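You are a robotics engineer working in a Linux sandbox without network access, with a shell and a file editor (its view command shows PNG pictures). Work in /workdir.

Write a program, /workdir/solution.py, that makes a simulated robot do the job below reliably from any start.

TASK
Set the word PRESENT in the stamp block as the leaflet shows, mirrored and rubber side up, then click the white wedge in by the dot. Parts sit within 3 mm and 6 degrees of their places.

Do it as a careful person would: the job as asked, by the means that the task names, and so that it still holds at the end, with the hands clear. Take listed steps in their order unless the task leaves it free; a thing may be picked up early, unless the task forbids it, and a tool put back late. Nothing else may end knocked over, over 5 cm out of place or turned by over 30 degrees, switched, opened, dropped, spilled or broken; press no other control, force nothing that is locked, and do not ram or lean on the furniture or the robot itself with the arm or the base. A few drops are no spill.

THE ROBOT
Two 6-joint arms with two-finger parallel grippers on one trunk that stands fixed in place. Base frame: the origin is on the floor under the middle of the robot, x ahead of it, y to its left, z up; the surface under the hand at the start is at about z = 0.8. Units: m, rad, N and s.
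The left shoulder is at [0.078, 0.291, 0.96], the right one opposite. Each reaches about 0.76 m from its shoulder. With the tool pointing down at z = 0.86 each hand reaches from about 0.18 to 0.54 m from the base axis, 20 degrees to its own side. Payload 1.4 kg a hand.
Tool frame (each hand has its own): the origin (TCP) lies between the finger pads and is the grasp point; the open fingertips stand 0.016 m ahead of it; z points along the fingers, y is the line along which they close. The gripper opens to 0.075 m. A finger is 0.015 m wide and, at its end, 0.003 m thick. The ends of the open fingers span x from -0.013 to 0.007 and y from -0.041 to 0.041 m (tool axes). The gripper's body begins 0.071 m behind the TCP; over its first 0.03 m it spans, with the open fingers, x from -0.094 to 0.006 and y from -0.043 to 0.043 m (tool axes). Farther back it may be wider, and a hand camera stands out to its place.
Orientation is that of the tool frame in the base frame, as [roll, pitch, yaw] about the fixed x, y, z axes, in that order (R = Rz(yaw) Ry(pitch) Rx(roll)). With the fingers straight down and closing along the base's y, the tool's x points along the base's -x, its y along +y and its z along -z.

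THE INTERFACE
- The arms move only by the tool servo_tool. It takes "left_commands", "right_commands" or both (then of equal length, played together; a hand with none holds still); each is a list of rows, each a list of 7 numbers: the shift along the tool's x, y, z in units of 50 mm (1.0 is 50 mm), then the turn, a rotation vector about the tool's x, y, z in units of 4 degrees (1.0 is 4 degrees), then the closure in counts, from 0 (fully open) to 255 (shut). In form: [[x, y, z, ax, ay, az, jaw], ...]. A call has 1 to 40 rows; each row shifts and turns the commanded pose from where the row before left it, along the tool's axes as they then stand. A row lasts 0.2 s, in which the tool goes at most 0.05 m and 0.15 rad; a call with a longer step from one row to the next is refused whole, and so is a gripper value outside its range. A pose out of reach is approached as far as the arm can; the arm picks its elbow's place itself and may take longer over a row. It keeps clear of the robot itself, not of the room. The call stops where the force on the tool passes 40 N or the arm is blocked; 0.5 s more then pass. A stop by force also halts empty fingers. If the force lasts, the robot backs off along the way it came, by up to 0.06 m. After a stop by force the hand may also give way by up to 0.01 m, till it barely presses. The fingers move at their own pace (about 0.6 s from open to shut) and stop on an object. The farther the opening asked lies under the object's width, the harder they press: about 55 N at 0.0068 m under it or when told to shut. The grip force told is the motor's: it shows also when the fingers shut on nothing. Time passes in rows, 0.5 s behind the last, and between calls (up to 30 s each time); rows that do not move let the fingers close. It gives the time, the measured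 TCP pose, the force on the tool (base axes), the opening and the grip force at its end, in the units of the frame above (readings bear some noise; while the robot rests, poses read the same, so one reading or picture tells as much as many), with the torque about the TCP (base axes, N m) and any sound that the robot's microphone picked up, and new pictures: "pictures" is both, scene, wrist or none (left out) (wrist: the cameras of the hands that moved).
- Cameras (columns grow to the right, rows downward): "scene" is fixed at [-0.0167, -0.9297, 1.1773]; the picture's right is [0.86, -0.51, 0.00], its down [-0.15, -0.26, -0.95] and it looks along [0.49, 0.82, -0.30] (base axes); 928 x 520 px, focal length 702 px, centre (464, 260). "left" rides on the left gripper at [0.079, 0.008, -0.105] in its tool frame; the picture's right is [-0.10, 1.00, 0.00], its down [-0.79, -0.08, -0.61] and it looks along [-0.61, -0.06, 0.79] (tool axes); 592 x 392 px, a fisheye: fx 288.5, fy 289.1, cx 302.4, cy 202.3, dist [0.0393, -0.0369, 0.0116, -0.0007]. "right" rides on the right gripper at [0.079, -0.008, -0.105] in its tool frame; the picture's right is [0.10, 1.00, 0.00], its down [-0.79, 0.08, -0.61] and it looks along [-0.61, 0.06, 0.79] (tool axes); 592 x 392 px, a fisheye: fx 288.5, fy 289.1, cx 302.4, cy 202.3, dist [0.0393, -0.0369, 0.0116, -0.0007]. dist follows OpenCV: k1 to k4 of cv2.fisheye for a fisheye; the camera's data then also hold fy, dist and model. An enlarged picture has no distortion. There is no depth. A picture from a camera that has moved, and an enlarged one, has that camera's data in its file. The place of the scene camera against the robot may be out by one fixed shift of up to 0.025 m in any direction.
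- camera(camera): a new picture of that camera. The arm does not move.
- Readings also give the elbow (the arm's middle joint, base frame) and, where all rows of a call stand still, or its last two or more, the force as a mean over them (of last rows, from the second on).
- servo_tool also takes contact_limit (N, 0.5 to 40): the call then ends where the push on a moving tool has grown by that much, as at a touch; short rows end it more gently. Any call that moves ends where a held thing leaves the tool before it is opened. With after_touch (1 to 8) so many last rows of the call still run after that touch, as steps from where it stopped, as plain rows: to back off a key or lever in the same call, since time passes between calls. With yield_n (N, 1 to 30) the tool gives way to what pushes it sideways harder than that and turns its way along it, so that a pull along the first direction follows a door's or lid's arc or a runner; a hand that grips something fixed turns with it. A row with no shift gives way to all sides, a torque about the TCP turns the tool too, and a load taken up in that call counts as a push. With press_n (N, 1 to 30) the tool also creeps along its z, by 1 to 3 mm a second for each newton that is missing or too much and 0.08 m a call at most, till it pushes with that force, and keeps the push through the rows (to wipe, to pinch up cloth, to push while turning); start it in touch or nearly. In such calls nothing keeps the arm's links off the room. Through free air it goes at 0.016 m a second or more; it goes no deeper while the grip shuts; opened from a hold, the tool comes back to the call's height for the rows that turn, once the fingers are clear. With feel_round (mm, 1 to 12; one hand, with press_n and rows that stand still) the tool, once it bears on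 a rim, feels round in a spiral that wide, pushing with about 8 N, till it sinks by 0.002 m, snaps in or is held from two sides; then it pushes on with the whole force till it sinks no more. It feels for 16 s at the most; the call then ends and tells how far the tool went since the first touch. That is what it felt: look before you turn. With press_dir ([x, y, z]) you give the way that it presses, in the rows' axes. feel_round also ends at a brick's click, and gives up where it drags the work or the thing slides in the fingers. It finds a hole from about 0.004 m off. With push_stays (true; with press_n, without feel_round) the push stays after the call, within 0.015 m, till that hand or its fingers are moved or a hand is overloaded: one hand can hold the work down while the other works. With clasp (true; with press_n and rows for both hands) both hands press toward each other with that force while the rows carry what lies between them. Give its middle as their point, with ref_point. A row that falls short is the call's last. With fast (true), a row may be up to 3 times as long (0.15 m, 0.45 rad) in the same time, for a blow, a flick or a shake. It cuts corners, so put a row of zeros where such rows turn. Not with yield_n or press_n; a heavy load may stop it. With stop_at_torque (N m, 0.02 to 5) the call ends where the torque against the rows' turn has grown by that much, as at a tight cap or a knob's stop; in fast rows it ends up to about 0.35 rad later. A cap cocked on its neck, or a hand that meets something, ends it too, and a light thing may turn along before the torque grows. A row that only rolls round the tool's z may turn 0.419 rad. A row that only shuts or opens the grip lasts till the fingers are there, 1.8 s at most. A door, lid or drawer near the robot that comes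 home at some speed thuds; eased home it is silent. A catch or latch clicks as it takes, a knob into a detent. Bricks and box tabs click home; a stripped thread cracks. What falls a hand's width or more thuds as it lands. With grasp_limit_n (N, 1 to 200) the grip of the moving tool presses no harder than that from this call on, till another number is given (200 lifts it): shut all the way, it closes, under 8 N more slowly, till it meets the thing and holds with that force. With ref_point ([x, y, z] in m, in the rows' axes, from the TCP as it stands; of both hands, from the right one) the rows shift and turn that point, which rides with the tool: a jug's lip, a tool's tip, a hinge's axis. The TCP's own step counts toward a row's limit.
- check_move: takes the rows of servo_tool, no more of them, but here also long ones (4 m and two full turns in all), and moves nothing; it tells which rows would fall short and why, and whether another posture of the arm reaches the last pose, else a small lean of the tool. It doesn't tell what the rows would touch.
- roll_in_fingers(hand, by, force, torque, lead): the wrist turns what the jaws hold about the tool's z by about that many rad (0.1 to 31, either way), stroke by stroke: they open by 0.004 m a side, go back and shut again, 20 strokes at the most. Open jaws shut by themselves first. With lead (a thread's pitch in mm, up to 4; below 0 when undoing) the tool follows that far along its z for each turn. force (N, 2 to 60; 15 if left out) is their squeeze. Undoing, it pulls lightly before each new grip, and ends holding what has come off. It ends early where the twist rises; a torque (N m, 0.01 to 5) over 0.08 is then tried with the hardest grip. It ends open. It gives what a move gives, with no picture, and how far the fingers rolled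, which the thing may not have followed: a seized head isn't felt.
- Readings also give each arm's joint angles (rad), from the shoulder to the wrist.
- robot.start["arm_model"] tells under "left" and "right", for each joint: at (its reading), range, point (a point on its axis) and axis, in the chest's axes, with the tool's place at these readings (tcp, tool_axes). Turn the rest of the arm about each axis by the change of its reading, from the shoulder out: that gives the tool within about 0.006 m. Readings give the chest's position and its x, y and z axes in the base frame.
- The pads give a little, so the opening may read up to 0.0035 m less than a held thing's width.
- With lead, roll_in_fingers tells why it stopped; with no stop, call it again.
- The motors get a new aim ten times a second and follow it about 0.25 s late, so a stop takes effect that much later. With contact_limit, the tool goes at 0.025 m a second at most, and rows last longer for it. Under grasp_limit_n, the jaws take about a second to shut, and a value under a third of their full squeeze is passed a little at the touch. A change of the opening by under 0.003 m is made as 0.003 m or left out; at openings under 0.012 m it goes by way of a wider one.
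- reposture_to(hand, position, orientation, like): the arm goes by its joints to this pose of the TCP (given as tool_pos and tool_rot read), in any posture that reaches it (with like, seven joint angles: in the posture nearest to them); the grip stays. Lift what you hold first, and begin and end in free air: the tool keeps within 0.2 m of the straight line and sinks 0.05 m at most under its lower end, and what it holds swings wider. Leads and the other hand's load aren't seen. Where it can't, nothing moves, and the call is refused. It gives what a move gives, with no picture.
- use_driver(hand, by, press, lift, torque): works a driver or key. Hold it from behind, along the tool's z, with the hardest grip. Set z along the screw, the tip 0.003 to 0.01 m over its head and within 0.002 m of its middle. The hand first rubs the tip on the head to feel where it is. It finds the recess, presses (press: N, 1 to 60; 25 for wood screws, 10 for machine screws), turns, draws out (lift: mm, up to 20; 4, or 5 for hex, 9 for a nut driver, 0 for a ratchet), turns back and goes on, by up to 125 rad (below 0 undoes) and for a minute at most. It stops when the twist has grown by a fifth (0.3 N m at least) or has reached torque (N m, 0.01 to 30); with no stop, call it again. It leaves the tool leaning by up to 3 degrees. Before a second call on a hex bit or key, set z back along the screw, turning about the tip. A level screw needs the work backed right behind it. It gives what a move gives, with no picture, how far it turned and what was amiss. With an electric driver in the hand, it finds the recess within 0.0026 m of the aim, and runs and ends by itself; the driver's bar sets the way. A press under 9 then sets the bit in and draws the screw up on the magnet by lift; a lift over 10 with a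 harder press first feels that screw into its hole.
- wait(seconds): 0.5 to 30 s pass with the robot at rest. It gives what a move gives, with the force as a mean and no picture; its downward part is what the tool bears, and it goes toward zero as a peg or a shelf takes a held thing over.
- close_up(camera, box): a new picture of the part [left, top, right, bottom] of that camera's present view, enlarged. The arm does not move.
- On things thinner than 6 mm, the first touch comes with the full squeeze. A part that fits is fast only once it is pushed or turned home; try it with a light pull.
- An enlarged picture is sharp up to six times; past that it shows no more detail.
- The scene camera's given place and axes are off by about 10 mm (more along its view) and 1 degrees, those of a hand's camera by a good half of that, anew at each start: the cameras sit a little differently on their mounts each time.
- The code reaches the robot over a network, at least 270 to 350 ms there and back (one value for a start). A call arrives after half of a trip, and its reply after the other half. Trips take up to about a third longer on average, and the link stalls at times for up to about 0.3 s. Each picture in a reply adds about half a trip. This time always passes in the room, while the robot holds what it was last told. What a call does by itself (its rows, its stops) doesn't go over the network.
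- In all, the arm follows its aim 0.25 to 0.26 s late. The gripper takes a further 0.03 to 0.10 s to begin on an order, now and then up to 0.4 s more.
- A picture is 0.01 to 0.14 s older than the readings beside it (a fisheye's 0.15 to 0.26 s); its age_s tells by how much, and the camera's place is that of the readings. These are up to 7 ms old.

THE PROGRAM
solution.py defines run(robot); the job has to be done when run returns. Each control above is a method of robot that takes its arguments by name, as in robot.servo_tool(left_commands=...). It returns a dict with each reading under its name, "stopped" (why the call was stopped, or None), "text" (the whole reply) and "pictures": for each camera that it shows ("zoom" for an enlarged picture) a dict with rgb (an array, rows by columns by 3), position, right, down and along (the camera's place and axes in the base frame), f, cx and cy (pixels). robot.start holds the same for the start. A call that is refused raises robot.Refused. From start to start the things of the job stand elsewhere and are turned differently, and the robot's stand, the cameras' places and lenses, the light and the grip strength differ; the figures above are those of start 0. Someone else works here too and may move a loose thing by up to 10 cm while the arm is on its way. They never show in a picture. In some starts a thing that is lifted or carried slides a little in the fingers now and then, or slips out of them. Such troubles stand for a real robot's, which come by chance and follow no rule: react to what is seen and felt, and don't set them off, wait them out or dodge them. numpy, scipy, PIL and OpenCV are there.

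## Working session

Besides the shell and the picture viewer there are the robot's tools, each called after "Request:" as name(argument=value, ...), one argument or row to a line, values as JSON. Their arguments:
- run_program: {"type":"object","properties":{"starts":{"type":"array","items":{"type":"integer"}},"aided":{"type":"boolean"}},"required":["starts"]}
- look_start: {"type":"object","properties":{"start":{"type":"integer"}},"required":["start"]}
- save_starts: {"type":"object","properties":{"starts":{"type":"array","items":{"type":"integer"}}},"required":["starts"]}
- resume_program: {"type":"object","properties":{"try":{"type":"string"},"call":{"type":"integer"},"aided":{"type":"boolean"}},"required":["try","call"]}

Start 0 reads:
t: 0.0
left_tool_pos: [0.294, 0.164, 1.0309]
left_tool_rot: [3.136, 0.017, 3.135]
left_force: [0.1, -0.9, 0.0]
left_torque: [-0.02, -0.02, 0.0]
left_opening: 0.0751
left_grip_force: 0.1
left_joint angles: [0.463, 0.148, 0.0, 1.459, 1.52, 1.583, 0.456]
left_elbow: [0.113, 0.274, 1.221]
right_tool_pos: [0.2815, -0.4401, 1.0273]
right_tool_rot: [-3.122, 0.0, 3.135]
right_force: [-0.6, 0.1, -0.3]
right_torque: [-0.02, 0.01, 0.03]
right_opening: 0.0751
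right_grip_force: 0.1
right_joint angles: [-0.476, 0.113, 0.0, 1.517, 1.503, 1.587, -0.471]
right_elbow: [0.1038, -0.3229, 1.222]
chest position: [0.0002, 0.0002, 0.96]
chest axes: [[1.0, -0.0002, 0.0], [0.0002, 1.0, 0.0], [0.0, 0.0, 1.0]]
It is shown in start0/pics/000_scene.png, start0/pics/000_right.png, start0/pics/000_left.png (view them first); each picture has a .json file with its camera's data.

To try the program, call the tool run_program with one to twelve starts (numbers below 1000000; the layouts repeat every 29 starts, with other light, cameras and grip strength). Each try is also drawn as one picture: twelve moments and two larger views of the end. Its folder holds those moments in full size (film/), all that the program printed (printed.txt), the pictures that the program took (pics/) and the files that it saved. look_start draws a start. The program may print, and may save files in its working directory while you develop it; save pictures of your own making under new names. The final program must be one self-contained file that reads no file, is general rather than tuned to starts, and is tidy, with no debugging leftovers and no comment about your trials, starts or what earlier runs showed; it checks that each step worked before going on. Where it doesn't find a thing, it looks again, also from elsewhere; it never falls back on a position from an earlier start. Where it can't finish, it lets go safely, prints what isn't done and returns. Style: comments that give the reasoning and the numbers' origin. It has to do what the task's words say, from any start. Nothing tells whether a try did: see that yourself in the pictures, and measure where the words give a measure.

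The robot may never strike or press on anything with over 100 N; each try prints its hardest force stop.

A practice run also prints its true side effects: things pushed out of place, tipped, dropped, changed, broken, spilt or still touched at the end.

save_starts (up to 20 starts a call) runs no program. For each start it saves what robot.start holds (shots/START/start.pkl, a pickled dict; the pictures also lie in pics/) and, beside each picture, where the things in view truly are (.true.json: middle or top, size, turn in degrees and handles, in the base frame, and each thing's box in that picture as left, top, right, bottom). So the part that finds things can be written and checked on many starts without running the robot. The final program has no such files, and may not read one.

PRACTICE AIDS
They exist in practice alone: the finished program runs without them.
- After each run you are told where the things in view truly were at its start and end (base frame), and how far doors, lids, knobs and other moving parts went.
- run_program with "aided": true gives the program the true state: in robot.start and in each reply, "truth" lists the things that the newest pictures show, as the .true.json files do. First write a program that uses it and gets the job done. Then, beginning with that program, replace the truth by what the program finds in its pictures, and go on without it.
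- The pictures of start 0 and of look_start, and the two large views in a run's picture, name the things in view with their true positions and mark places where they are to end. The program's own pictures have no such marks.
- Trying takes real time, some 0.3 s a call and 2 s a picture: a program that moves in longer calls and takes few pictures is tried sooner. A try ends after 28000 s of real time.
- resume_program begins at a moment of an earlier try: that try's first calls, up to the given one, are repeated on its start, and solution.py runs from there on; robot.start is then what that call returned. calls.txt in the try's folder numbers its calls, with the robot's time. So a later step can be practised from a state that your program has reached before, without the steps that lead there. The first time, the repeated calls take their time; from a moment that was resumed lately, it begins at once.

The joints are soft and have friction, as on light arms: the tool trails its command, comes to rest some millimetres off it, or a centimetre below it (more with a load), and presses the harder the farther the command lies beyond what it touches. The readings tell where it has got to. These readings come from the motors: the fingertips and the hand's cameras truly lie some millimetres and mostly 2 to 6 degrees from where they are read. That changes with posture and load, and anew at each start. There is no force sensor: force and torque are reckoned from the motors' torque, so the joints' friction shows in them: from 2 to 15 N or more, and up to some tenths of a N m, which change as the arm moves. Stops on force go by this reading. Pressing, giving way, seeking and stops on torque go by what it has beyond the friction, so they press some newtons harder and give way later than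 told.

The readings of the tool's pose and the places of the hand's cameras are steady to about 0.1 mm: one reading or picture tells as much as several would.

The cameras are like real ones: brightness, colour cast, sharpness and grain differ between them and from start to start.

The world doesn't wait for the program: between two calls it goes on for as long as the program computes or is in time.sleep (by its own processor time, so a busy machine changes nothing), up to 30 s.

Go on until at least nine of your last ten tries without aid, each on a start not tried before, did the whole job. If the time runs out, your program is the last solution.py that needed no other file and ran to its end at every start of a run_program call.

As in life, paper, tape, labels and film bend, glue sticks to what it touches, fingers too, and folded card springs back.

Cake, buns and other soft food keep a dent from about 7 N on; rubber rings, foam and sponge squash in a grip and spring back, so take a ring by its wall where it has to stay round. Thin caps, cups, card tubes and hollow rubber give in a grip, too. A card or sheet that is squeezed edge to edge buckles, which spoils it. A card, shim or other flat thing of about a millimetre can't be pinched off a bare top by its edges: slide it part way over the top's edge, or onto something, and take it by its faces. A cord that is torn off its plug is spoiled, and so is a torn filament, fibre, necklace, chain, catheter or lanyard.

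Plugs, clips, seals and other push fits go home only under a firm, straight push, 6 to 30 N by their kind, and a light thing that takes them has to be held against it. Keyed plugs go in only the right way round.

```bash
cd /workdir; ls -laR . | head -50; cat start0/pics/*.json; nproc; free -g; python3 -c "import cv2, scipy, numpy; print(cv2.__version__, scipy.__version__, numpy.__version__)"
```

```text
.:
total 16
drwxr-xr-x  4 agent agent 4096 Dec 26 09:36 .
drwxr-xr-x 22 root  root  4096 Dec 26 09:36 ..
drwxr-xr-x  2 agent agent 4096 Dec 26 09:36 pics
drwxr-xr-x  3 agent agent 4096 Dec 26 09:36 start0

./pics:
total 8
drwxr-xr-x 2 agent agent 4096 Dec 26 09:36 .
drwxr-xr-x 4 agent agent 4096 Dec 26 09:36 ..

./start0:
total 12
drwxr-xr-x 3 agent agent 4096 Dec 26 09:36 .
drwxr-xr-x 4 agent agent 4096 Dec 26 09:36 ..
drwxr-xr-x 2 agent agent 4096 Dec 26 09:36 pics

./start0/pics:
total 1344
drwxr-xr-x 2 agent agent   4096 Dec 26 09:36 .
drwxr-xr-x 3 agent agent   4096 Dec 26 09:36 ..
-rw-r--r-- 1 agent agent    274 Jan  1  1970 000_left.json
-rw-r--r-- 1 agent agent 396945 Jan  1  1970 000_left.png
-rw-r--r-- 1 agent agent    274 Jan  1  1970 000_right.json
-rw-r--r-- 1 agent agent 322129 Jan  1  1970 000_right.png
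-rw-r--r-- 1 agent agent    198 Jan  1  1970 000_scene.json
-rw-r--r-- 1 agent agent 633979 Jan  1  1970 000_scene.png
{"position": [0.2141, 0.1718, 1.1343], "right": [0.1045, 0.9945, 0.0072], "down": [0.7751, -0.0859, 0.626], "along": [0.6232, -0.0599, -0.7799], "f": 288.5, "cx": 302.4, "cy": 202.3, "fy": 289.1, "dist": [0.0393, -0.0369, 0.0116, -0.0007], "model": "fisheye", "age_s": 0.23}{"position": [0.2035, -0.4445, 1.1323], "right": [-0.09, 0.9958, -0.0178], "down": [0.7865, 0.0821, 0.6121], "along": [0.611, 0.0411, -0.7906], "f": 288.5, "cx": 302.4, "cy": 202.3, "fy": 289.1, "dist": [0.0393, -0.0369, 0.0116, -0.0007], "model": "fisheye", "age_s": 0.199}{"position": [-0.0167, -0.9297, 1.1773], "right": [0.858, -0.5137, 0.0], "down": [-0.1539, -0.257, -0.9541], "along": [0.4901, 0.8186, -0.2996], "f": 702.4, "cx": 464.0, "cy": 260.0, "age_s": 0.111}2
               total        used        free      shared  buff/cache   available
Mem:               3           0           3           0           0           3
Swap:              0           0           0
4.12.0 1.16.1 2.3.5
```

View /workdir/start0/pics/000_scene.png

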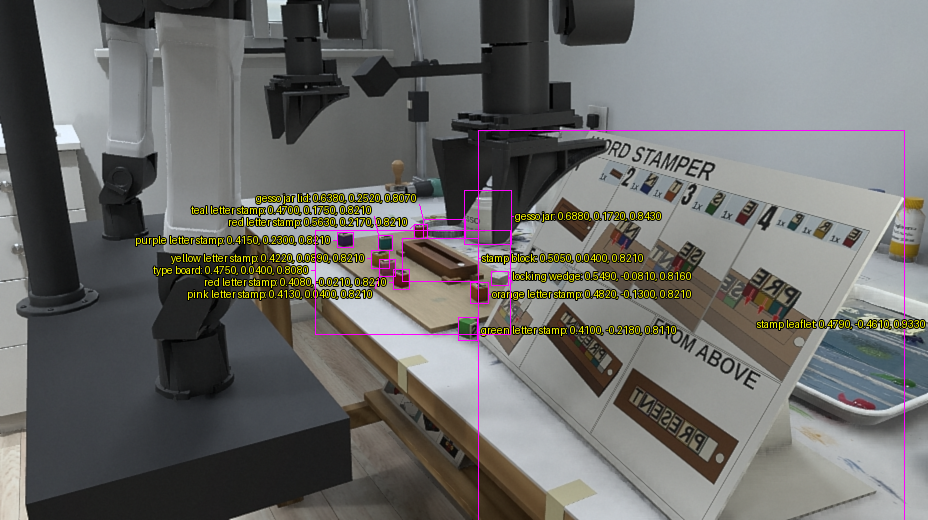

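View /workdir/start0/pics/000_right.png

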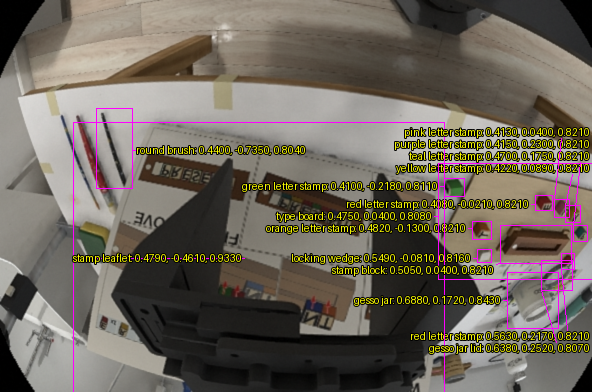

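View /workdir/start0/pics/000_left.png

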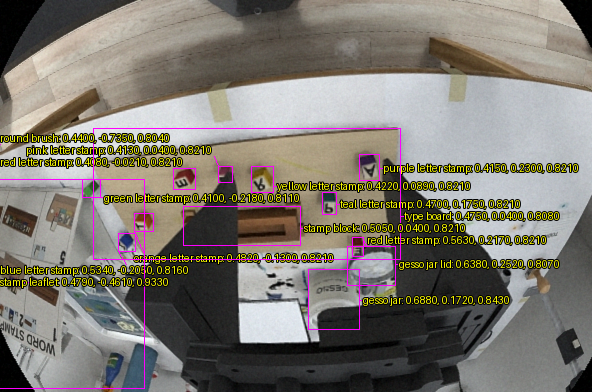

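Request:
save_starts(
  starts=[0,1,2,3,4,5,6,7,8,9,10,11,12,13,14],
)

```text
shots/0: start.pkl, pics/000_scene.true.json, pics/000_right.true.json, pics/000_left.true.json
shots/1: start.pkl, pics/000_scene.true.json, pics/000_right.true.json, pics/000_left.true.json
shots/2: start.pkl, pics/000_scene.true.json, pics/000_right.true.json, pics/000_left.true.json
shots/3: start.pkl, pics/000_scene.true.json, pics/000_right.true.json, pics/000_left.true.json
shots/4: start.pkl, pics/000_scene.true.json, pics/000_right.true.json, pics/000_left.true.json
shots/5: start.pkl, pics/000_scene.true.json, pics/000_right.true.json, pics/000_left.true.json
shots/6: start.pkl, pics/000_scene.true.json, pics/000_right.true.json, pics/000_left.true.json
shots/7: start.pkl, pics/000_scene.true.json, pics/000_right.true.json, pics/000_left.true.json
shots/8: start.pkl, pics/000_scene.true.json, pics/000_right.true.json, pics/000_left.true.json
shots/9: start.pkl, pics/000_scene.true.json, pics/000_right.true.json, pics/000_left.true.json
shots/10: start.pkl, pics/000_scene.true.json, pics/000_right.true.json, pics/000_left.true.json
shots/11: start.pkl, pics/000_scene.true.json, pics/000_right.true.json, pics/000_left.true.json
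shots/12: start.pkl, pics/000_scene.true.json, pics/000_right.true.json, pics/000_left.true.json
shots/13: start.pkl, pics/000_scene.true.json, pics/000_right.true.json, pics/000_left.true.json
shots/14: start.pkl, pics/000_scene.true.json, pics/000_right.true.json, pics/000_left.true.json
```

Request:
look_start(
  start=1,
)

```text
t: 0.0
left_tool_pos: [0.2564, 0.0921, 1.0307]
left_tool_rot: [-3.119, 0.005, 3.14]
left_force: [0.2, 0.1, 0.7]
left_torque: [0.01, -0.06, -0.02]
left_opening: 0.075
left_grip_force: 0.0
left_joint angles: [0.705, 0.178, 0.0, 1.428, 1.518, 1.557, 0.703]
left_elbow: [0.1111, 0.257, 1.2198]
right_tool_pos: [0.2482, -0.4774, 1.0297]
right_tool_rot: [-3.119, 0.004, 3.136]
right_force: [0.6, 0.5, -0.1]
right_torque: [0.0, -0.04, 0.0]
right_opening: 0.075
right_grip_force: 0.0
right_joint angles: [-0.644, 0.077, 0.0, 1.546, 1.501, 1.587, -0.639]
right_elbow: [0.092, -0.324, 1.2229]
chest position: [-0.0002, 0.0, 0.96]
chest axes: [[1.0, 0.0, 0.0], [0.0, 1.0, 0.0], [0.0, 0.0, 1.0]]
pictures: runs/002_start1/pics/000_scene.png, runs/002_start1/pics/000_right.png, runs/002_start1/pics/000_left.png
```

```bash
cd /workdir; ls shots/0 shots/0/pics; for c in scene left; do python3 -m json.tool --compact shots/0/pics/000_$c.true.json | sed 's/},{/},\n{/g'; done; python3 -c "
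import pickle
s=pickle.load(open('shots/0/start.pkl','rb'))
for k,v in s.items():
    if k=='pictures':
        for c,p in v.items(): print(c,{a:(b.shape if hasattr(b,'shape') and a=='rgb' else b) for a,b in p.items()})
    else: print(k,':',v)
"
```

```text
shots/0:
pics
start.pkl

shots/0/pics:
000_left.json
000_left.png
000_left.true.json
000_right.json
000_right.png
000_right.true.json
000_scene.json
000_scene.png
000_scene.true.json
{"time_s":0.0,"things":[{"name":"orange letter stamp","centre":[0.482,-0.13,0.821],"size":[0.018,0.022,0.024],"yaw":176.0,"tilt":0,"foot_top_z":[0.809,0.833],"box":[470,282,488,303]},
{"name":"blue letter stamp","centre":[0.534,-0.205,0.816],"size":[0.021,0.022,0.024],"yaw":43.0,"tilt":21,"foot_top_z":[0.799,0.833]},
{"name":"red letter stamp","centre":[0.408,-0.021,0.821],"size":[0.016,0.022,0.024],"yaw":11.0,"tilt":0,"foot_top_z":[0.809,0.833],"box":[393,269,409,289]},
{"name":"green letter stamp","centre":[0.41,-0.218,0.811],"size":[0.015,0.022,0.024],"yaw":17.0,"tilt":90,"foot_top_z":[0.8,0.822],"box":[458,317,477,340]},
{"name":"red letter stamp","centre":[0.563,0.217,0.821],"size":[0.016,0.022,0.024],"yaw":88.0,"tilt":0,"foot_top_z":[0.809,0.833],"box":[414,224,427,238]},
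{"name":"yellow letter stamp","centre":[0.422,0.089,0.821],"size":[0.019,0.022,0.024],"yaw":-71.0,"tilt":0,"foot_top_z":[0.809,0.833],"box":[371,250,389,268]},
{"name":"teal letter stamp","centre":[0.47,0.175,0.821],"size":[0.017,0.022,0.024],"yaw":-97.0,"tilt":0,"foot_top_z":[0.809,0.833],"box":[378,235,392,250]},
{"name":"locking wedge","centre":[0.549,-0.081,0.816],"size":[0.014,0.022,0.02],"yaw":-162.0,"tilt":90,"foot_top_z":[0.809,0.823],"box":[491,271,508,285]},
{"name":"stamp leaflet","centre":[0.479,-0.461,0.933],"size":[0.42,0.193,0.265],"yaw":-98.0,"tilt":0,"foot_top_z":[0.8,1.065],"box":[478,130,904,520]},
{"name":"purple letter stamp","centre":[0.415,0.23,0.821],"size":[0.02,0.022,0.024],"yaw":-78.0,"tilt":0,"foot_top_z":[0.809,0.833],"box":[337,232,353,247]},
{"name":"pink letter stamp","centre":[0.413,0.04,0.821],"size":[0.014,0.022,0.024],"yaw":-95.0,"tilt":0,"foot_top_z":[0.809,0.833],"box":[379,259,395,276]},
{"name":"type board","centre":[0.475,0.04,0.808],"size":[0.46,0.21,0.017],"yaw":-90.0,"tilt":0,"foot_top_z":[0.8,0.817],"box":[315,230,510,334]},
{"name":"stamp block","centre":[0.505,0.04,0.821],"size":[0.175,0.05,0.024],"yaw":-90.0,"tilt":0,"foot_top_z":[0.809,0.833],"box":[402,238,478,281]},
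{"name":"round brush","centre":[0.44,-0.735,0.804],"size":[0.008,0.008,0.2],"yaw":95.0,"tilt":91,"foot_top_z":[0.797,0.81]},
{"name":"gesso jar lid","centre":[0.638,0.252,0.807],"size":[0.094,0.094,0.015],"yaw":-90.0,"tilt":180,"foot_top_z":[0.8,0.815],"box":[423,219,465,238]},
{"name":"gesso jar","centre":[0.688,0.172,0.843],"size":[0.091,0.091,0.087],"yaw":-90.0,"tilt":0,"foot_top_z":[0.8,0.887],"box":[464,190,511,244]}]}
{"time_s":0.0,"things":[{"name":"orange letter stamp","centre":[0.482,-0.13,0.821],"size":[0.018,0.022,0.024],"yaw":176.0,"tilt":0,"foot_top_z":[0.809,0.833],"box":[134,213,153,231]},
{"name":"blue letter stamp","centre":[0.534,-0.205,0.816],"size":[0.021,0.022,0.024],"yaw":43.0,"tilt":21,"foot_top_z":[0.799,0.833],"box":[118,233,135,251]},
{"name":"red letter stamp","centre":[0.408,-0.021,0.821],"size":[0.016,0.022,0.024],"yaw":11.0,"tilt":0,"foot_top_z":[0.809,0.833],"box":[173,168,195,189]},
{"name":"green letter stamp","centre":[0.41,-0.218,0.811],"size":[0.015,0.022,0.024],"yaw":17.0,"tilt":90,"foot_top_z":[0.8,0.822],"box":[82,179,100,197]},
{"name":"red letter stamp","centre":[0.563,0.217,0.821],"size":[0.016,0.022,0.024],"yaw":88.0,"tilt":0,"foot_top_z":[0.809,0.833],"box":[352,237,363,256]},
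{"name":"yellow letter stamp","centre":[0.422,0.089,0.821],"size":[0.019,0.022,0.024],"yaw":-71.0,"tilt":0,"foot_top_z":[0.809,0.833],"box":[251,166,273,192]},
{"name":"teal letter stamp","centre":[0.47,0.175,0.821],"size":[0.017,0.022,0.024],"yaw":-97.0,"tilt":0,"foot_top_z":[0.809,0.833],"box":[322,192,336,214]},
{"name":"locking wedge","centre":[0.549,-0.081,0.816],"size":[0.014,0.022,0.02],"yaw":-162.0,"tilt":90,"foot_top_z":[0.809,0.823]},
{"name":"stamp leaflet","centre":[0.479,-0.461,0.933],"size":[0.42,0.193,0.265],"yaw":-98.0,"tilt":0,"foot_top_z":[0.8,1.065],"box":[-29,179,144,388]},
{"name":"purple letter stamp","centre":[0.415,0.23,0.821],"size":[0.02,0.022,0.024],"yaw":-78.0,"tilt":0,"foot_top_z":[0.809,0.833],"box":[359,154,379,180]},
{"name":"pink letter stamp","centre":[0.413,0.04,0.821],"size":[0.014,0.022,0.024],"yaw":-95.0,"tilt":0,"foot_top_z":[0.809,0.833],"box":[218,166,232,182]},
{"name":"type board","centre":[0.475,0.04,0.808],"size":[0.46,0.21,0.017],"yaw":-90.0,"tilt":0,"foot_top_z":[0.8,0.817],"box":[93,128,400,259]},
{"name":"stamp block","centre":[0.505,0.04,0.821],"size":[0.175,0.05,0.024],"yaw":-90.0,"tilt":0,"foot_top_z":[0.809,0.833],"box":[183,206,300,245]},
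{"name":"round brush","centre":[0.44,-0.735,0.804],"size":[0.008,0.008,0.2],"yaw":95.0,"tilt":91,"foot_top_z":[0.797,0.81],"box":[-29,185,-21,200]},
{"name":"gesso jar lid","centre":[0.638,0.252,0.807],"size":[0.094,0.094,0.015],"yaw":-90.0,"tilt":180,"foot_top_z":[0.8,0.815],"box":[347,246,395,285]},
{"name":"gesso jar","centre":[0.688,0.172,0.843],"size":[0.091,0.091,0.087],"yaw":-90.0,"tilt":0,"foot_top_z":[0.8,0.887],"box":[308,269,359,329]}]}
stopped : None
text : t: 0.0
left_tool_pos: [0.294, 0.164, 1.0309]
left_tool_rot: [3.136, 0.017, 3.135]
left_force: [0.1, -0.9, 0.0]
left_torque: [-0.02, -0.02, 0.0]
left_opening: 0.0751
left_grip_force: 0.1
left_joint angles: [0.463, 0.148, 0.0, 1.459, 1.52, 1.583, 0.456]
left_elbow: [0.113, 0.274, 1.221]
right_tool_pos: [0.2815, -0.4401, 1.0273]
right_tool_rot: [-3.122, 0.0, 3.135]
right_force: [-0.6, 0.1, -0.3]
right_torque: [-0.02, 0.01, 0.03]
right_opening: 0.0751
right_grip_force: 0.1
right_joint angles: [-0.476, 0.113, 0.0, 1.517, 1.503, 1.587, -0.471]
right_elbow: [0.1038, -0.3229, 1.222]
chest position: [0.0002, 0.0002, 0.96]
chest axes: [[1.0, -0.0002, 0.0], [0.0002, 1.0, 0.0], [0.0, 0.0, 1.0]]
t : 0.0
left_tool_pos : [0.294, 0.164, 1.0309]
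left_tool_rot : [3.136, 0.017, 3.135]
left_force : [0.1, -0.9, 0.0]
left_torque : [-0.02, -0.02, 0.0]
left_opening : 0.0751
left_grip_force : 0.1
left_joint angles : [0.463, 0.148, 0.0, 1.459, 1.52, 1.583, 0.456]
left_elbow : [0.113, 0.274, 1.221]
right_tool_pos : [0.2815, -0.4401, 1.0273]
right_tool_rot : [-3.122, 0.0, 3.135]
right_force : [-0.6, 0.1, -0.3]
right_torque : [-0.02, 0.01, 0.03]
right_opening : 0.0751
right_grip_force : 0.1
right_joint angles : [-0.476, 0.113, 0.0, 1.517, 1.503, 1.587, -0.471]
right_elbow : [0.1038, -0.3229, 1.222]
chest position : [0.0002, 0.0002, 0.96]
chest axes : [[1.0, -0.0002, 0.0], [0.0002, 1.0, 0.0], [0.0, 0.0, 1.0]]
scene {'position': array([-0.0167, -0.9297,  1.1773]), 'right': array([ 0.858 , -0.5137,  0.    ]), 'down': array([-0.1539, -0.257 , -0.9541]), 'along': array([ 0.4901,  0.8186, -0.2996]), 'f': 702.4, 'cx': 464.0, 'cy': 260.0, 'age_s': 0.111, 'rgb': (520, 928, 3)}
right {'position': array([ 0.2035, -0.4445,  1.1323]), 'right': array([-0.09  ,  0.9958, -0.0178]), 'down': array([0.7865, 0.0821, 0.6121]), 'along': array([ 0.611 ,  0.0411, -0.7906]), 'f': 288.5, 'cx': 302.4, 'cy': 202.3, 'fy': 289.1, 'dist': array([ 0.0393, -0.0369,  0.0116, -0.0007]), 'model': 'fisheye', 'age_s': 0.199, 'rgb': (392, 592, 3)}
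left {'position': array([0.2141, 0.1718, 1.1343]), 'right': array([0.1045, 0.9945, 0.0072]), 'down': array([ 0.7751, -0.0859,  0.626 ]), 'along': array([ 0.6232, -0.0599, -0.7799]), 'f': 288.5, 'cx': 302.4, 'cy': 202.3, 'fy': 289.1, 'dist': array([ 0.0393, -0.0369,  0.0116, -0.0007]), 'model': 'fisheye', 'age_s': 0.23, 'rgb': (392, 592, 3)}
arm_model : {'left': {'at': [0.46251, 0.14905, 0.0, 1.45892, 1.52018, 1.58249, 0.45623], 'range': [[-2.58309, 3.01942], [-1.53589, 2.05949], [0.0, 0.0], [0.03491, 3.05433], [-1.53589, 1.53589], [0.03491, 3.10669], [-2.05949, 2.05949]], 'point': [[0.06, 0.3, -0.0409], [0.0779, 0.2911, 0.0], [0.0779, 0.2911, 0.0], [0.113, 0.2736, 0.2611], [0.3341, 0.1633, 0.3119], [0.3703, 0.1453, 0.2384], [0.3356, 0.1631, 0.2026]], 'axis': [[0.0, 0.0, -1.0], [0.4462, 0.8949, 0.0], [0.0, 0.0, 0.0], [0.4462, 0.8949, 0.0], [0.4462, 0.8949, 0.0], [0.8948, -0.4462, 0.0132], [-0.0171, -0.0045, 0.9998]], 'slides': [False, False, False, False, False, False, False], 'tcp': [0.2938, 0.1639, 0.0709], 'tool_axes': [[-0.9998, 0.0063, -0.017], [0.0062, 1.0, 0.0046], [0.0171, 0.0045, -0.9998]]}, 'right': {'at': [-0.47735, 0.11432, 0.0, 1.51634, 1.5022, 1.58738, -0.47054], 'range': [[-2.58309, 3.01942], [-1.53589, 2.05949], [0.0, 0.0], [0.03491, 3.05433], [-1.53589, 1.53589], [0.03491, 3.10669], [-2.05949, 2.05949]], 'point': [[0.06, -0.3, -0.0409], [0.0778, -0.3092, 0.0], [0.0778, -0.3092, 0.0], [0.1045, -0.323, 0.2623], [0.3249, -0.437, 0.3075], [0.3606, -0.4555, 0.2339], [0.3255, -0.438, 0.1982]], 'axis': [[0.0, 0.0, 1.0], [0.4594, 0.8882, 0.0], [0.0, 0.0, 0.0], [0.4594, 0.8882, 0.0], [0.4594, 0.8882, 0.0], [-0.8882, 0.4594, -0.0087], [0.0002, -0.0187, -0.9998]], 'slides': [False, False, False, False, False, False, False], 'tcp': [0.2815, -0.4401, 0.0672], 'tool_axes':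 [[-1.0, 0.0067, -0.0003], [0.0067, 0.9998, -0.0187], [0.0002, -0.0187, -0.9998]]}}
```

View /workdir/runs/002_start1/pics/000_scene.png

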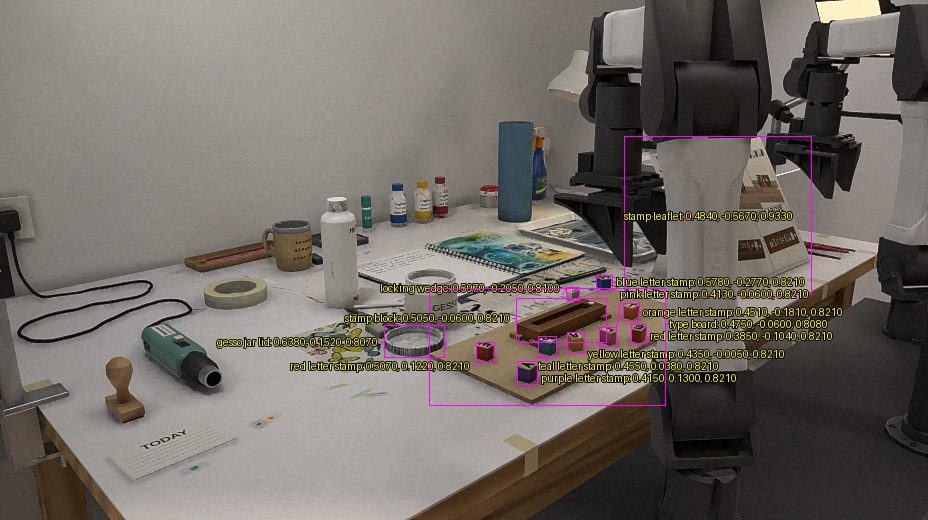

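View /workdir/shots/0/pics/000_scene.png

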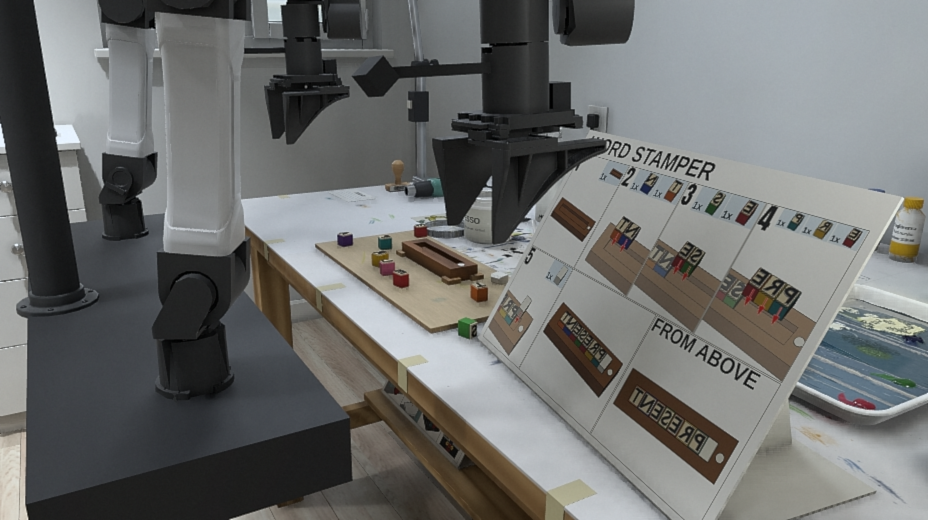

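Request:
save_starts(
  starts=[15,16,17,18,19,20,21,22,23,24,25,26,27,28,29,30,58],
)

```text
shots/15: start.pkl, pics/000_scene.true.json, pics/000_right.true.json, pics/000_left.true.json
shots/16: start.pkl, pics/000_scene.true.json, pics/000_right.true.json, pics/000_left.true.json
shots/17: start.pkl, pics/000_scene.true.json, pics/000_right.true.json, pics/000_left.true.json
shots/18: start.pkl, pics/000_scene.true.json, pics/000_right.true.json, pics/000_left.true.json
shots/19: start.pkl, pics/000_scene.true.json, pics/000_right.true.json, pics/000_left.true.json
shots/20: start.pkl, pics/000_scene.true.json, pics/000_right.true.json, pics/000_left.true.json
shots/21: start.pkl, pics/000_scene.true.json, pics/000_right.true.json, pics/000_left.true.json
shots/22: start.pkl, pics/000_scene.true.json, pics/000_right.true.json, pics/000_left.true.json
shots/23: start.pkl, pics/000_scene.true.json, pics/000_right.true.json, pics/000_left.true.json
shots/24: start.pkl, pics/000_scene.true.json, pics/000_right.true.json, pics/000_left.true.json
shots/25: start.pkl, pics/000_scene.true.json, pics/000_right.true.json, pics/000_left.true.json
shots/26: start.pkl, pics/000_scene.true.json, pics/000_right.true.json, pics/000_left.true.json
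shots/27: start.pkl, pics/000_scene.true.json, pics/000_right.true.json, pics/000_left.true.json
shots/28: start.pkl, pics/000_scene.true.json, pics/000_right.true.json, pics/000_left.true.json
shots/29: start.pkl, pics/000_scene.true.json, pics/000_right.true.json, pics/000_left.true.json
shots/30: start.pkl, pics/000_scene.true.json, pics/000_right.true.json, pics/000_left.true.json
shots/58: start.pkl, pics/000_scene.true.json, pics/000_right.true.json, pics/000_left.true.json
```

```bash
cd /workdir; cat > tab.py <<'E'
import json,glob,pickle,os
for s in sorted(map(int,os.listdir('shots'))):
    T={}
    for c in ['scene','left','right']:
        for t in json.load(open(f'shots/{s}/pics/000_{c}.true.json'))['things']:
            T[(t['name'],tuple(t['centre']))]=t
    st=pickle.load(open(f'shots/{s}/start.pkl','rb'))
    print('==',s,'L',st['left_tool_pos'],'R',st['right_tool_pos'],'cam',st['pictures']['scene']['position'])
    for k in sorted(T):
        t=T[k]
        if any(w in t['name'] for w in ['stamp','wedge','board']):
            print('  %-22s'%t['name'],t['centre'],t['size'][0],t['yaw'],t['tilt'])
    print('   others:',[(t['name'],t['centre'][:2]) for k,t in T.items() if not any(w in t['name'] for w in ['stamp','wedge','board'])])
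E
python3 tab.py | head -270
```

```text
== 0 L [0.294, 0.164, 1.0309] R [0.2815, -0.4401, 1.0273] cam [-0.0167 -0.9297  1.1773]
  blue letter stamp      [0.534, -0.205, 0.816] 0.021 43.0 21
  green letter stamp     [0.41, -0.218, 0.811] 0.015 17.0 90
  locking wedge          [0.549, -0.081, 0.816] 0.014 -162.0 90
  orange letter stamp    [0.482, -0.13, 0.821] 0.018 176.0 0
  pink letter stamp      [0.413, 0.04, 0.821] 0.014 -95.0 0
  purple letter stamp    [0.415, 0.23, 0.821] 0.02 -78.0 0
  red letter stamp       [0.408, -0.021, 0.821] 0.016 11.0 0
  red letter stamp       [0.563, 0.217, 0.821] 0.016 88.0 0
  stamp block            [0.505, 0.04, 0.821] 0.175 -90.0 0
  stamp leaflet          [0.479, -0.461, 0.933] 0.42 -98.0 0
  teal letter stamp      [0.47, 0.175, 0.821] 0.017 -97.0 0
  type board             [0.475, 0.04, 0.808] 0.46 -90.0 0
  yellow letter stamp    [0.422, 0.089, 0.821] 0.019 -71.0 0
   others: [('round brush', [0.44, -0.735]), ('gesso jar lid', [0.638, 0.252]), ('gesso jar', [0.688, 0.172])]
== 1 L [0.2564, 0.0921, 1.0307] R [0.2482, -0.4774, 1.0297] cam [-0.1931  0.8066  1.2646]
  blue letter stamp      [0.578, -0.277, 0.821] 0.021 -116.0 0
  green letter stamp     [0.35, -0.328, 0.812] 0.015 126.0 0
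  locking wedge          [0.597, -0.205, 0.81] 0.014 -2.0 180
  orange letter stamp    [0.451, -0.181, 0.821] 0.018 -172.0 0
  pink letter stamp      [0.413, -0.06, 0.821] 0.014 -95.0 0
  purple letter stamp    [0.415, 0.13, 0.821] 0.02 -78.0 0
  red letter stamp       [0.385, -0.104, 0.821] 0.016 -167.0 0
  red letter stamp       [0.507, 0.122, 0.821] 0.016 -78.0 0
  stamp block            [0.505, -0.06, 0.821] 0.175 -90.0 0
  stamp leaflet          [0.484, -0.567, 0.933] 0.42 -92.0 0
  teal letter stamp      [0.455, 0.038, 0.821] 0.017 -82.0 0
  type board             [0.475, -0.06, 0.808] 0.46 -90.0 0
  yellow letter stamp    [0.435, -0.005, 0.821] 0.019 60.0 0
   others: [('gesso jar lid', [0.638, 0.152])]
== 2 L [0.3014, 0.3002, 1.0305] R [0.282, -0.1788, 1.0307] cam [-0.09   -0.9841  1.203 ]
  blue letter stamp      [0.46, -0.318, 0.811] 0.021 -10.0 90
  green letter stamp     [0.378, -0.303, 0.812] 0.015 -28.0 0
  locking wedge          [0.589, -0.206, 0.813] 0.014 -2.0 104
  orange letter stamp    [0.468, -0.229, 0.821] 0.018 -62.0 0
  pink letter stamp      [0.413, -0.06, 0.821] 0.014 -95.0 0
  purple letter stamp    [0.415, 0.13, 0.821] 0.02 -78.0 0
  red letter stamp       [0.423, -0.094, 0.821] 0.016 -72.0 0
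  red letter stamp       [0.488, 0.14, 0.821] 0.016 -19.0 0
  stamp block            [0.505, -0.06, 0.821] 0.175 -90.0 0
  teal letter stamp      [0.452, 0.075, 0.821] 0.017 31.0 0
  type board             [0.475, -0.06, 0.808] 0.46 -90.0 0
  yellow letter stamp    [0.431, -0.014, 0.821] 0.019 -49.0 0
   others: [('gesso jar lid', [0.638, 0.152])]
== 3 L [0.2861, 0.2722, 1.0305] R [0.3072, -0.3012, 0.8845] cam [ 0.9259 -0.5832  1.7611]
  blue letter stamp      [0.523, -0.121, 0.821] 0.021 159.0 0
  green letter stamp     [0.386, -0.163, 0.807] 0.015 -44.0 90
  locking wedge          [0.561, -0.001, 0.816] 0.014 -63.0 90
  orange letter stamp    [0.448, -0.053, 0.821] 0.018 -70.0 0
  pink letter stamp      [0.413, 0.09, 0.821] 0.014 -95.0 0
  purple letter stamp    [0.415, 0.28, 0.821] 0.02 -78.0 0
  red letter stamp       [0.342, 0.044, 0.811] 0.016 105.0 90
  red letter stamp       [0.508, 0.317, 0.821] 0.016 -169.0 0
  stamp block            [0.505, 0.09, 0.821] 0.175 -90.0 0
  stamp leaflet          [0.431, -0.406, 0.933] 0.42 -90.0 0
  teal letter stamp      [0.506, 0.231, 0.821] 0.017 -12.0 0
  type board             [0.475, 0.09, 0.808] 0.46 -90.0 0
  yellow letter stamp    [0.41, 0.203, 0.821] 0.019 20.0 0
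   others: [('felt pen', [0.659, -0.173]), ('crumpled paper towel', [0.683, -0.409]), ('felt pen cap', [0.666, -0.12])]
== 4 L [0.2584, 0.0892, 1.0304] R [0.2903, -0.1635, 1.0309] cam [-0.0083 -1.0331  1.2026]
  blue letter stamp      [0.527, -0.22, 0.821] 0.021 -39.0 0
  green letter stamp     [0.347, -0.216, 0.821] 0.015 -105.0 0
  locking wedge          [0.509, -0.16, 0.816] 0.014 180.0 90
  orange letter stamp    [0.42, -0.195, 0.821] 0.018 -82.0 0
  pink letter stamp      [0.363, -0.06, 0.821] 0.014 -95.0 0
  purple letter stamp    [0.365, 0.13, 0.821] 0.02 -78.0 0
  red letter stamp       [0.402, -0.086, 0.821] 0.016 0.0 0
  red letter stamp       [0.44, 0.14, 0.821] 0.016 -28.0 0
  stamp block            [0.455, -0.06, 0.821] 0.175 -90.0 0
  teal letter stamp      [0.42, 0.075, 0.821] 0.017 -97.0 0
  type board             [0.425, -0.06, 0.808] 0.46 -90.0 0
  yellow letter stamp    [0.323, 0.021, 0.821] 0.019 -42.0 0
   others: [('gesso jar lid', [0.588, 0.152]), ('felt pen cap', [0.616, -0.27]), ('gesso jar', [0.638, 0.072]), ('felt pen', [0.609, -0.323])]
== 5 L [0.3067, 0.2997, 1.0334] R [0.2273, -0.4997, 1.0329] cam [ 1.1487 -0.7831  1.5107]
  blue letter stamp      [0.505, -0.335, 0.821] 0.021 0.0 0
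  green letter stamp     [0.464, -0.338, 0.821] 0.015 15.0 0
  locking wedge          [0.51, -0.198, 0.816] 0.014 -75.0 90
  orange letter stamp    [0.41, -0.263, 0.821] 0.018 43.0 0
  purple letter stamp    [0.365, 0.08, 0.821] 0.02 -78.0 0
  red letter stamp       [0.342, -0.164, 0.821] 0.016 5.0 0
  red letter stamp       [0.44, 0.107, 0.821] 0.016 82.0 0
  stamp leaflet          [0.437, -0.587, 0.933] 0.42 -88.0 0
  teal letter stamp      [0.404, 0.033, 0.821] 0.017 -56.0 0
  yellow letter stamp    [0.342, -0.035, 0.821] 0.019 156.0 0
   others: [('index card', [0.55, 0.51]), ('gesso jar lid', [0.588, 0.102])]
== 6 L [0.2555, 0.1071, 1.0301] R [0.2584, -0.4726, 1.0287] cam [-0.4922 -1.0533  1.3519]
  blue letter stamp      [0.613, -0.271, 0.821] 0.021 -151.0 0
  green letter stamp     [0.423, -0.284, 0.821] 0.015 75.0 0
  locking wedge          [0.572, -0.212, 0.816] 0.014 -32.0 90
  orange letter stamp    [0.498, -0.18, 0.821] 0.018 68.0 0
  pink letter stamp      [0.463, -0.06, 0.821] 0.014 -95.0 0
  purple letter stamp    [0.465, 0.13, 0.821] 0.02 -78.0 0
  red letter stamp       [0.424, -0.1, 0.821] 0.016 136.0 0
  red letter stamp       [0.543, 0.138, 0.821] 0.016 57.0 0
  stamp block            [0.555, -0.06, 0.821] 0.175 -90.0 0
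  stamp leaflet          [0.501, -0.543, 0.933] 0.42 -95.0 0
  teal letter stamp      [0.507, 0.099, 0.821] 0.017 152.0 0
  type board             [0.525, -0.06, 0.808] 0.46 -90.0 0
  yellow letter stamp    [0.47, 0.001, 0.821] 0.019 -130.0 0
   others: []
== 7 L [0.3079, 0.3, 1.0308] R [0.2372, -0.4916, 1.0281] cam [ 1.0025 -0.8832  1.6745]
  blue letter stamp      [0.532, -0.362, 0.81] 0.021 -102.0 90
  green letter stamp     [0.393, -0.319, 0.811] 0.015 -78.0 90
  locking wedge          [0.644, -0.26, 0.809] 0.014 12.0 55
  orange letter stamp    [0.497, -0.273, 0.821] 0.018 -112.0 0
  purple letter stamp    [0.465, 0.08, 0.821] 0.02 -78.0 0
  red letter stamp       [0.456, -0.158, 0.821] 0.016 -51.0 0
  red letter stamp       [0.543, 0.135, 0.812] 0.016 -16.0 0
  stamp leaflet          [0.512, -0.629, 0.933] 0.42 -90.0 0
  teal letter stamp      [0.505, 0.023, 0.821] 0.017 72.0 0
  yellow letter stamp    [0.432, -0.016, 0.821] 0.019 -171.0 0
   others: []
== 8 L [0.2957, 0.1556, 1.0303] R [0.2516, -0.1114, 1.0304] cam [-0.0544 -0.982   1.336 ]
  blue letter stamp      [0.489, -0.228, 0.821] 0.021 -143.0 0
  green letter stamp     [0.316, -0.261, 0.807] 0.015 18.0 90
  locking wedge          [0.539, -0.124, 0.812] 0.014 -14.0 90
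  orange letter stamp    [0.43, -0.134, 0.821] 0.018 126.0 0
  pink letter stamp      [0.363, -0.01, 0.821] 0.014 -95.0 0
  purple letter stamp    [0.365, 0.18, 0.821] 0.02 -78.0 0
  red letter stamp       [0.321, -0.091, 0.821] 0.016 102.0 0
  red letter stamp       [0.476, 0.201, 0.821] 0.016 -21.0 0
  stamp block            [0.455, -0.01, 0.821] 0.175 -90.0 0
  teal letter stamp      [0.386, 0.073, 0.821] 0.017 -115.0 0
  type board             [0.425, -0.01, 0.808] 0.46 -90.0 0
  yellow letter stamp    [0.34, 0.047, 0.821] 0.019 71.0 0
   others: [('gesso jar lid', [0.588, 0.202]), ('gesso jar', [0.638, 0.122]), ('spare spray head', [0.665, 0.22]), ('pen cap', [0.677, 0.189])]
== 9 L [0.2998, 0.1586, 1.0314] R [0.279, -0.4419, 1.0282] cam [ 1.0383 -0.6176  1.747 ]
  blue letter stamp      [0.535, -0.189, 0.821] 0.021 140.0 0
  green letter stamp     [0.4, -0.179, 0.821] 0.015 89.0 0
  locking wedge          [0.512, -0.09, 0.816] 0.014 4.0 90
  orange letter stamp    [0.444, -0.11, 0.821] 0.018 64.0 0
  pink letter stamp      [0.413, 0.04, 0.821] 0.014 -95.0 0
  purple letter stamp    [0.415, 0.23, 0.821] 0.02 -78.0 0
  red letter stamp       [0.428, -0.023, 0.821] 0.016 4.0 0
  red letter stamp       [0.565, 0.188, 0.821] 0.016 -12.0 0
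  stamp block            [0.505, 0.04, 0.821] 0.175 -90.0 0
  stamp leaflet          [0.468, -0.485, 0.933] 0.42 -88.0 0
  teal letter stamp      [0.495, 0.173, 0.821] 0.017 -24.0 0
  type board             [0.475, 0.04, 0.808] 0.46 -90.0 0
  yellow letter stamp    [0.413, 0.115, 0.821] 0.019 -84.0 0
   others: [('round brush', [0.44, -0.735]), ('gesso jar lid', [0.638, 0.252]), ('gesso jar', [0.688, 0.172])]
== 10 L [0.2934, 0.1597, 1.0312] R [0.2679, -0.4581, 1.0286] cam [ 1.1524 -0.7583  1.5267]
  blue letter stamp      [0.559, -0.239, 0.821] 0.021 54.0 0
  green letter stamp     [0.384, -0.269, 0.811] 0.015 18.0 90
  locking wedge          [0.516, -0.14, 0.816] 0.014 -130.0 90
  orange letter stamp    [0.47, -0.145, 0.821] 0.018 -82.0 0
  pink letter stamp      [0.413, -0.01, 0.821] 0.014 -95.0 0
  purple letter stamp    [0.415, 0.18, 0.821] 0.02 -78.0 0
  red letter stamp       [0.414, -0.116, 0.821] 0.016 -41.0 0
  red letter stamp       [0.492, 0.219, 0.821] 0.016 85.0 0
  stamp block            [0.505, -0.01, 0.821] 0.175 -90.0 0
  stamp leaflet          [0.448, -0.531, 0.933] 0.42 -85.0 0
  teal letter stamp      [0.47, 0.125, 0.821] 0.017 -97.0 0
  type board             [0.475, -0.01, 0.808] 0.46 -90.0 0
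  yellow letter stamp    [0.356, 0.028, 0.812] 0.019 -27.0 0
   others: [('gesso jar lid', [0.638, 0.202]), ('round brush', [0.44, -0.785]), ('gesso jar', [0.688, 0.122])]
== 11 L [0.3077, 0.2995, 1.029] R [0.2604, -0.4635, 1.0302] cam [ 0.9768 -0.5882  1.7929]
  blue letter stamp      [0.513, -0.222, 0.821] 0.021 -153.0 0
  green letter stamp     [0.379, -0.216, 0.821] 0.015 38.0 0
  locking wedge          [0.613, -0.213, 0.807] 0.014 -29.0 90
  orange letter stamp    [0.455, -0.167, 0.821] 0.018 -113.0 0
  pink letter stamp      [0.413, -0.01, 0.821] 0.014 -95.0 0
  purple letter stamp    [0.415, 0.18, 0.821] 0.02 -78.0 0
  red letter stamp       [0.437, -0.1, 0.821] 0.016 59.0 0
  red letter stamp       [0.519, 0.145, 0.821] 0.016 -151.0 0
  stamp block            [0.505, -0.01, 0.821] 0.175 -90.0 0
  stamp leaflet          [0.444, -0.486, 0.933] 0.42 -95.0 0
  teal letter stamp      [0.47, 0.125, 0.821] 0.017 -97.0 0
  type board             [0.475, -0.01, 0.808] 0.46 -90.0 0
  yellow letter stamp    [0.382, 0.063, 0.821] 0.019 -177.0 0
   others: [('gesso jar lid', [0.638, 0.202]), ('round brush', [0.44, -0.785])]
== 12 L [0.3114, 0.2456, 1.0307] R [0.3064, -0.3038, 0.884] cam [0.0314 0.0258 1.4506]
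  blue letter stamp      [0.512, -0.083, 0.821] 0.021 -124.0 0
  green letter stamp     [0.344, -0.154, 0.812] 0.015 -98.0 0
  locking wedge          [0.518, -0.024, 0.816] 0.014 -38.0 90
  orange letter stamp    [0.452, -0.054, 0.821] 0.018 179.0 0
  pink letter stamp      [0.363, 0.09, 0.821] 0.014 -95.0 0
  purple letter stamp    [0.365, 0.28, 0.821] 0.02 -78.0 0
  red letter stamp       [0.375, 0.022, 0.821] 0.016 -11.0 0
  red letter stamp       [0.487, 0.233, 0.821] 0.016 -73.0 0
  stamp block            [0.455, 0.09, 0.821] 0.175 -90.0 0
  stamp leaflet          [0.427, -0.404, 0.933] 0.42 -97.0 0
  teal letter stamp      [0.393, 0.215, 0.821] 0.017 -159.0 0
  type board             [0.425, 0.09, 0.808] 0.46 -90.0 0
  yellow letter stamp    [0.292, 0.163, 0.809] 0.019 -15.0 90
   others: [('felt pen', [0.609, -0.173]), ('crumpled paper towel', [0.633, -0.409]), ('gesso jar lid', [0.588, 0.302])]
== 13 L [0.2545, 0.0965, 1.0304] R [0.2831, -0.179, 1.0303] cam [ 0.9332 -0.68    1.7393]
  blue letter stamp      [0.448, -0.256, 0.821] 0.021 -4.0 0
  green letter stamp     [0.321, -0.232, 0.821] 0.015 -166.0 0
  locking wedge          [0.513, -0.166, 0.816] 0.014 122.0 90
  orange letter stamp    [0.404, -0.179, 0.821] 0.018 -177.0 0
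  pink letter stamp      [0.363, -0.06, 0.821] 0.014 -95.0 0
  purple letter stamp    [0.365, 0.13, 0.821] 0.02 -78.0 0
  red letter stamp       [0.333, -0.121, 0.821] 0.016 62.0 0
  red letter stamp       [0.45, 0.166, 0.821] 0.016 104.0 0
  stamp block            [0.455, -0.06, 0.821] 0.175 -90.0 0
  stamp leaflet          [0.41, -0.518, 0.933] 0.42 -90.0 0
  teal letter stamp      [0.401, 0.044, 0.821] 0.017 130.0 0
  type board             [0.425, -0.06, 0.808] 0.46 -90.0 0
  yellow letter stamp    [0.385, -0.004, 0.821] 0.019 144.0 0
   others: [('gesso jar lid', [0.588, 0.152]), ('felt pen cap', [0.616, -0.27]), ('felt pen', [0.609, -0.323])]
== 14 L [0.3048, 0.2553, 1.0309] R [0.308, -0.3034, 0.8839] cam [-0.0269 -0.892   1.1788]
  blue letter stamp      [0.519, -0.114, 0.821] 0.021 78.0 0
  green letter stamp     [0.365, -0.1, 0.821] 0.015 -100.0 0
  locking wedge          [0.436, -0.036, 0.816] 0.014 104.0 90
  orange letter stamp    [0.391, -0.051, 0.821] 0.018 -50.0 0
  pink letter stamp      [0.363, 0.09, 0.821] 0.014 -95.0 0
  purple letter stamp    [0.365, 0.28, 0.821] 0.02 -78.0 0
  red letter stamp       [0.337, 0.062, 0.821] 0.016 -90.0 0
  red letter stamp       [0.494, 0.335, 0.812] 0.016 119.0 0
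  stamp block            [0.455, 0.09, 0.821] 0.175 -90.0 0
  stamp leaflet          [0.458, -0.378, 0.933] 0.42 -89.0 0
  teal letter stamp      [0.392, 0.242, 0.821] 0.017 8.0 0
  type board             [0.425, 0.09, 0.808] 0.46 -90.0 0
  yellow letter stamp    [0.336, 0.18, 0.821] 0.019 -64.0 0
   others: [('felt pen', [0.609, -0.173]), ('crumpled paper towel', [0.633, -0.409]), ('gesso jar lid', [0.588, 0.302])]
== 15 L [0.3141, 0.2392, 1.0312] R [0.2375, -0.4629, 1.0343] cam [ 1.0506 -0.5685  1.6401]
  blue letter stamp      [0.558, -0.058, 0.811] 0.021 -79.0 90
  green letter stamp     [0.399, -0.081, 0.821] 0.015 108.0 0
  locking wedge          [0.485, -0.042, 0.819] 0.014 -86.0 0
  orange letter stamp    [0.42, -0.045, 0.821] 0.018 -82.0 0
  pink letter stamp      [0.363, 0.09, 0.821] 0.014 -95.0 0
  purple letter stamp    [0.365, 0.28, 0.821] 0.02 -78.0 0
  red letter stamp       [0.397, 0.013, 0.821] 0.016 -106.0 0
  red letter stamp       [0.49, 0.244, 0.821] 0.016 -53.0 0
  stamp block            [0.455, 0.09, 0.821] 0.175 -90.0 0
  stamp leaflet          [0.394, -0.392, 0.933] 0.42 -86.0 0
  teal letter stamp      [0.42, 0.225, 0.821] 0.017 -97.0 0
  type board             [0.425, 0.09, 0.808] 0.46 -90.0 0
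  yellow letter stamp    [0.356, 0.125, 0.821] 0.019 -1.0 0
   others: [('round brush', [0.39, -0.685]), ('gesso jar lid', [0.588, 0.302]), ('gesso jar', [0.638, 0.222])]
== 16 L [0.3076, 0.3012, 1.0329] R [0.2327, -0.4953, 1.0324] cam [1.2073 0.7278 1.1895]
  blue letter stamp      [0.487, -0.299, 0.821] 0.021 121.0 0
  green letter stamp     [0.395, -0.353, 0.812] 0.015 -54.0 0
  locking wedge          [0.571, -0.277, 0.816] 0.014 -168.0 90
  orange letter stamp    [0.47, -0.245, 0.821] 0.018 -82.0 0
  purple letter stamp    [0.415, 0.08, 0.821] 0.02 -78.0 0
  red letter stamp       [0.447, -0.202, 0.821] 0.016 142.0 0
  red letter stamp       [0.536, 0.091, 0.821] 0.016 -56.0 0
  stamp leaflet          [0.474, -0.624, 0.933] 0.42 -91.0 0
  teal letter stamp      [0.469, 0.052, 0.821] 0.017 -95.0 0
  yellow letter stamp    [0.375, 0.007, 0.821] 0.019 5.0 0
   others: [('index card', [0.6, 0.51]), ('gesso jar lid', [0.638, 0.102])]
== 17 L [0.2592, 0.0949, 1.0301] R [0.2823, -0.1768, 1.0302] cam [-0.0542 -1.0052  1.229 ]
  blue letter stamp      [0.595, -0.265, 0.816] 0.021 139.0 21
  green letter stamp     [0.453, -0.303, 0.812] 0.015 88.0 0
  locking wedge          [0.589, -0.225, 0.812] 0.014 -1.0 125
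  orange letter stamp    [0.475, -0.175, 0.821] 0.018 140.0 0
  pink letter stamp      [0.413, -0.06, 0.821] 0.014 -95.0 0
  purple letter stamp    [0.415, 0.13, 0.821] 0.02 -78.0 0
  red letter stamp       [0.381, -0.119, 0.821] 0.016 -56.0 0
  red letter stamp       [0.491, 0.129, 0.821] 0.016 -100.0 0
  stamp block            [0.505, -0.06, 0.821] 0.175 -90.0 0
  teal letter stamp      [0.47, 0.075, 0.821] 0.017 -97.0 0
  type board             [0.475, -0.06, 0.808] 0.46 -90.0 0
  yellow letter stamp    [0.357, 0.054, 0.812] 0.019 160.0 0
   others: [('gesso jar lid', [0.638, 0.152])]
== 18 L [0.292, 0.1596, 1.031] R [0.3099, -0.3031, 0.8846] cam [0.0484 0.0045 1.4623]
  blue letter stamp      [0.572, -0.172, 0.821] 0.021 -84.0 0
  green letter stamp     [0.451, -0.18, 0.821] 0.015 -146.0 0
  locking wedge          [0.575, -0.059, 0.816] 0.014 -15.0 90
  orange letter stamp    [0.487, -0.1, 0.821] 0.018 93.0 0
  pink letter stamp      [0.413, 0.04, 0.821] 0.014 -95.0 0
  purple letter stamp    [0.415, 0.23, 0.821] 0.02 -78.0 0
  red letter stamp       [0.443, -0.038, 0.821] 0.016 -20.0 0
  red letter stamp       [0.552, 0.23, 0.821] 0.016 -160.0 0
  stamp block            [0.505, 0.04, 0.821] 0.175 -90.0 0
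  stamp leaflet          [0.493, -0.423, 0.933] 0.42 -93.0 0
  teal letter stamp      [0.493, 0.161, 0.821] 0.017 36.0 0
  type board             [0.475, 0.04, 0.808] 0.46 -90.0 0
```

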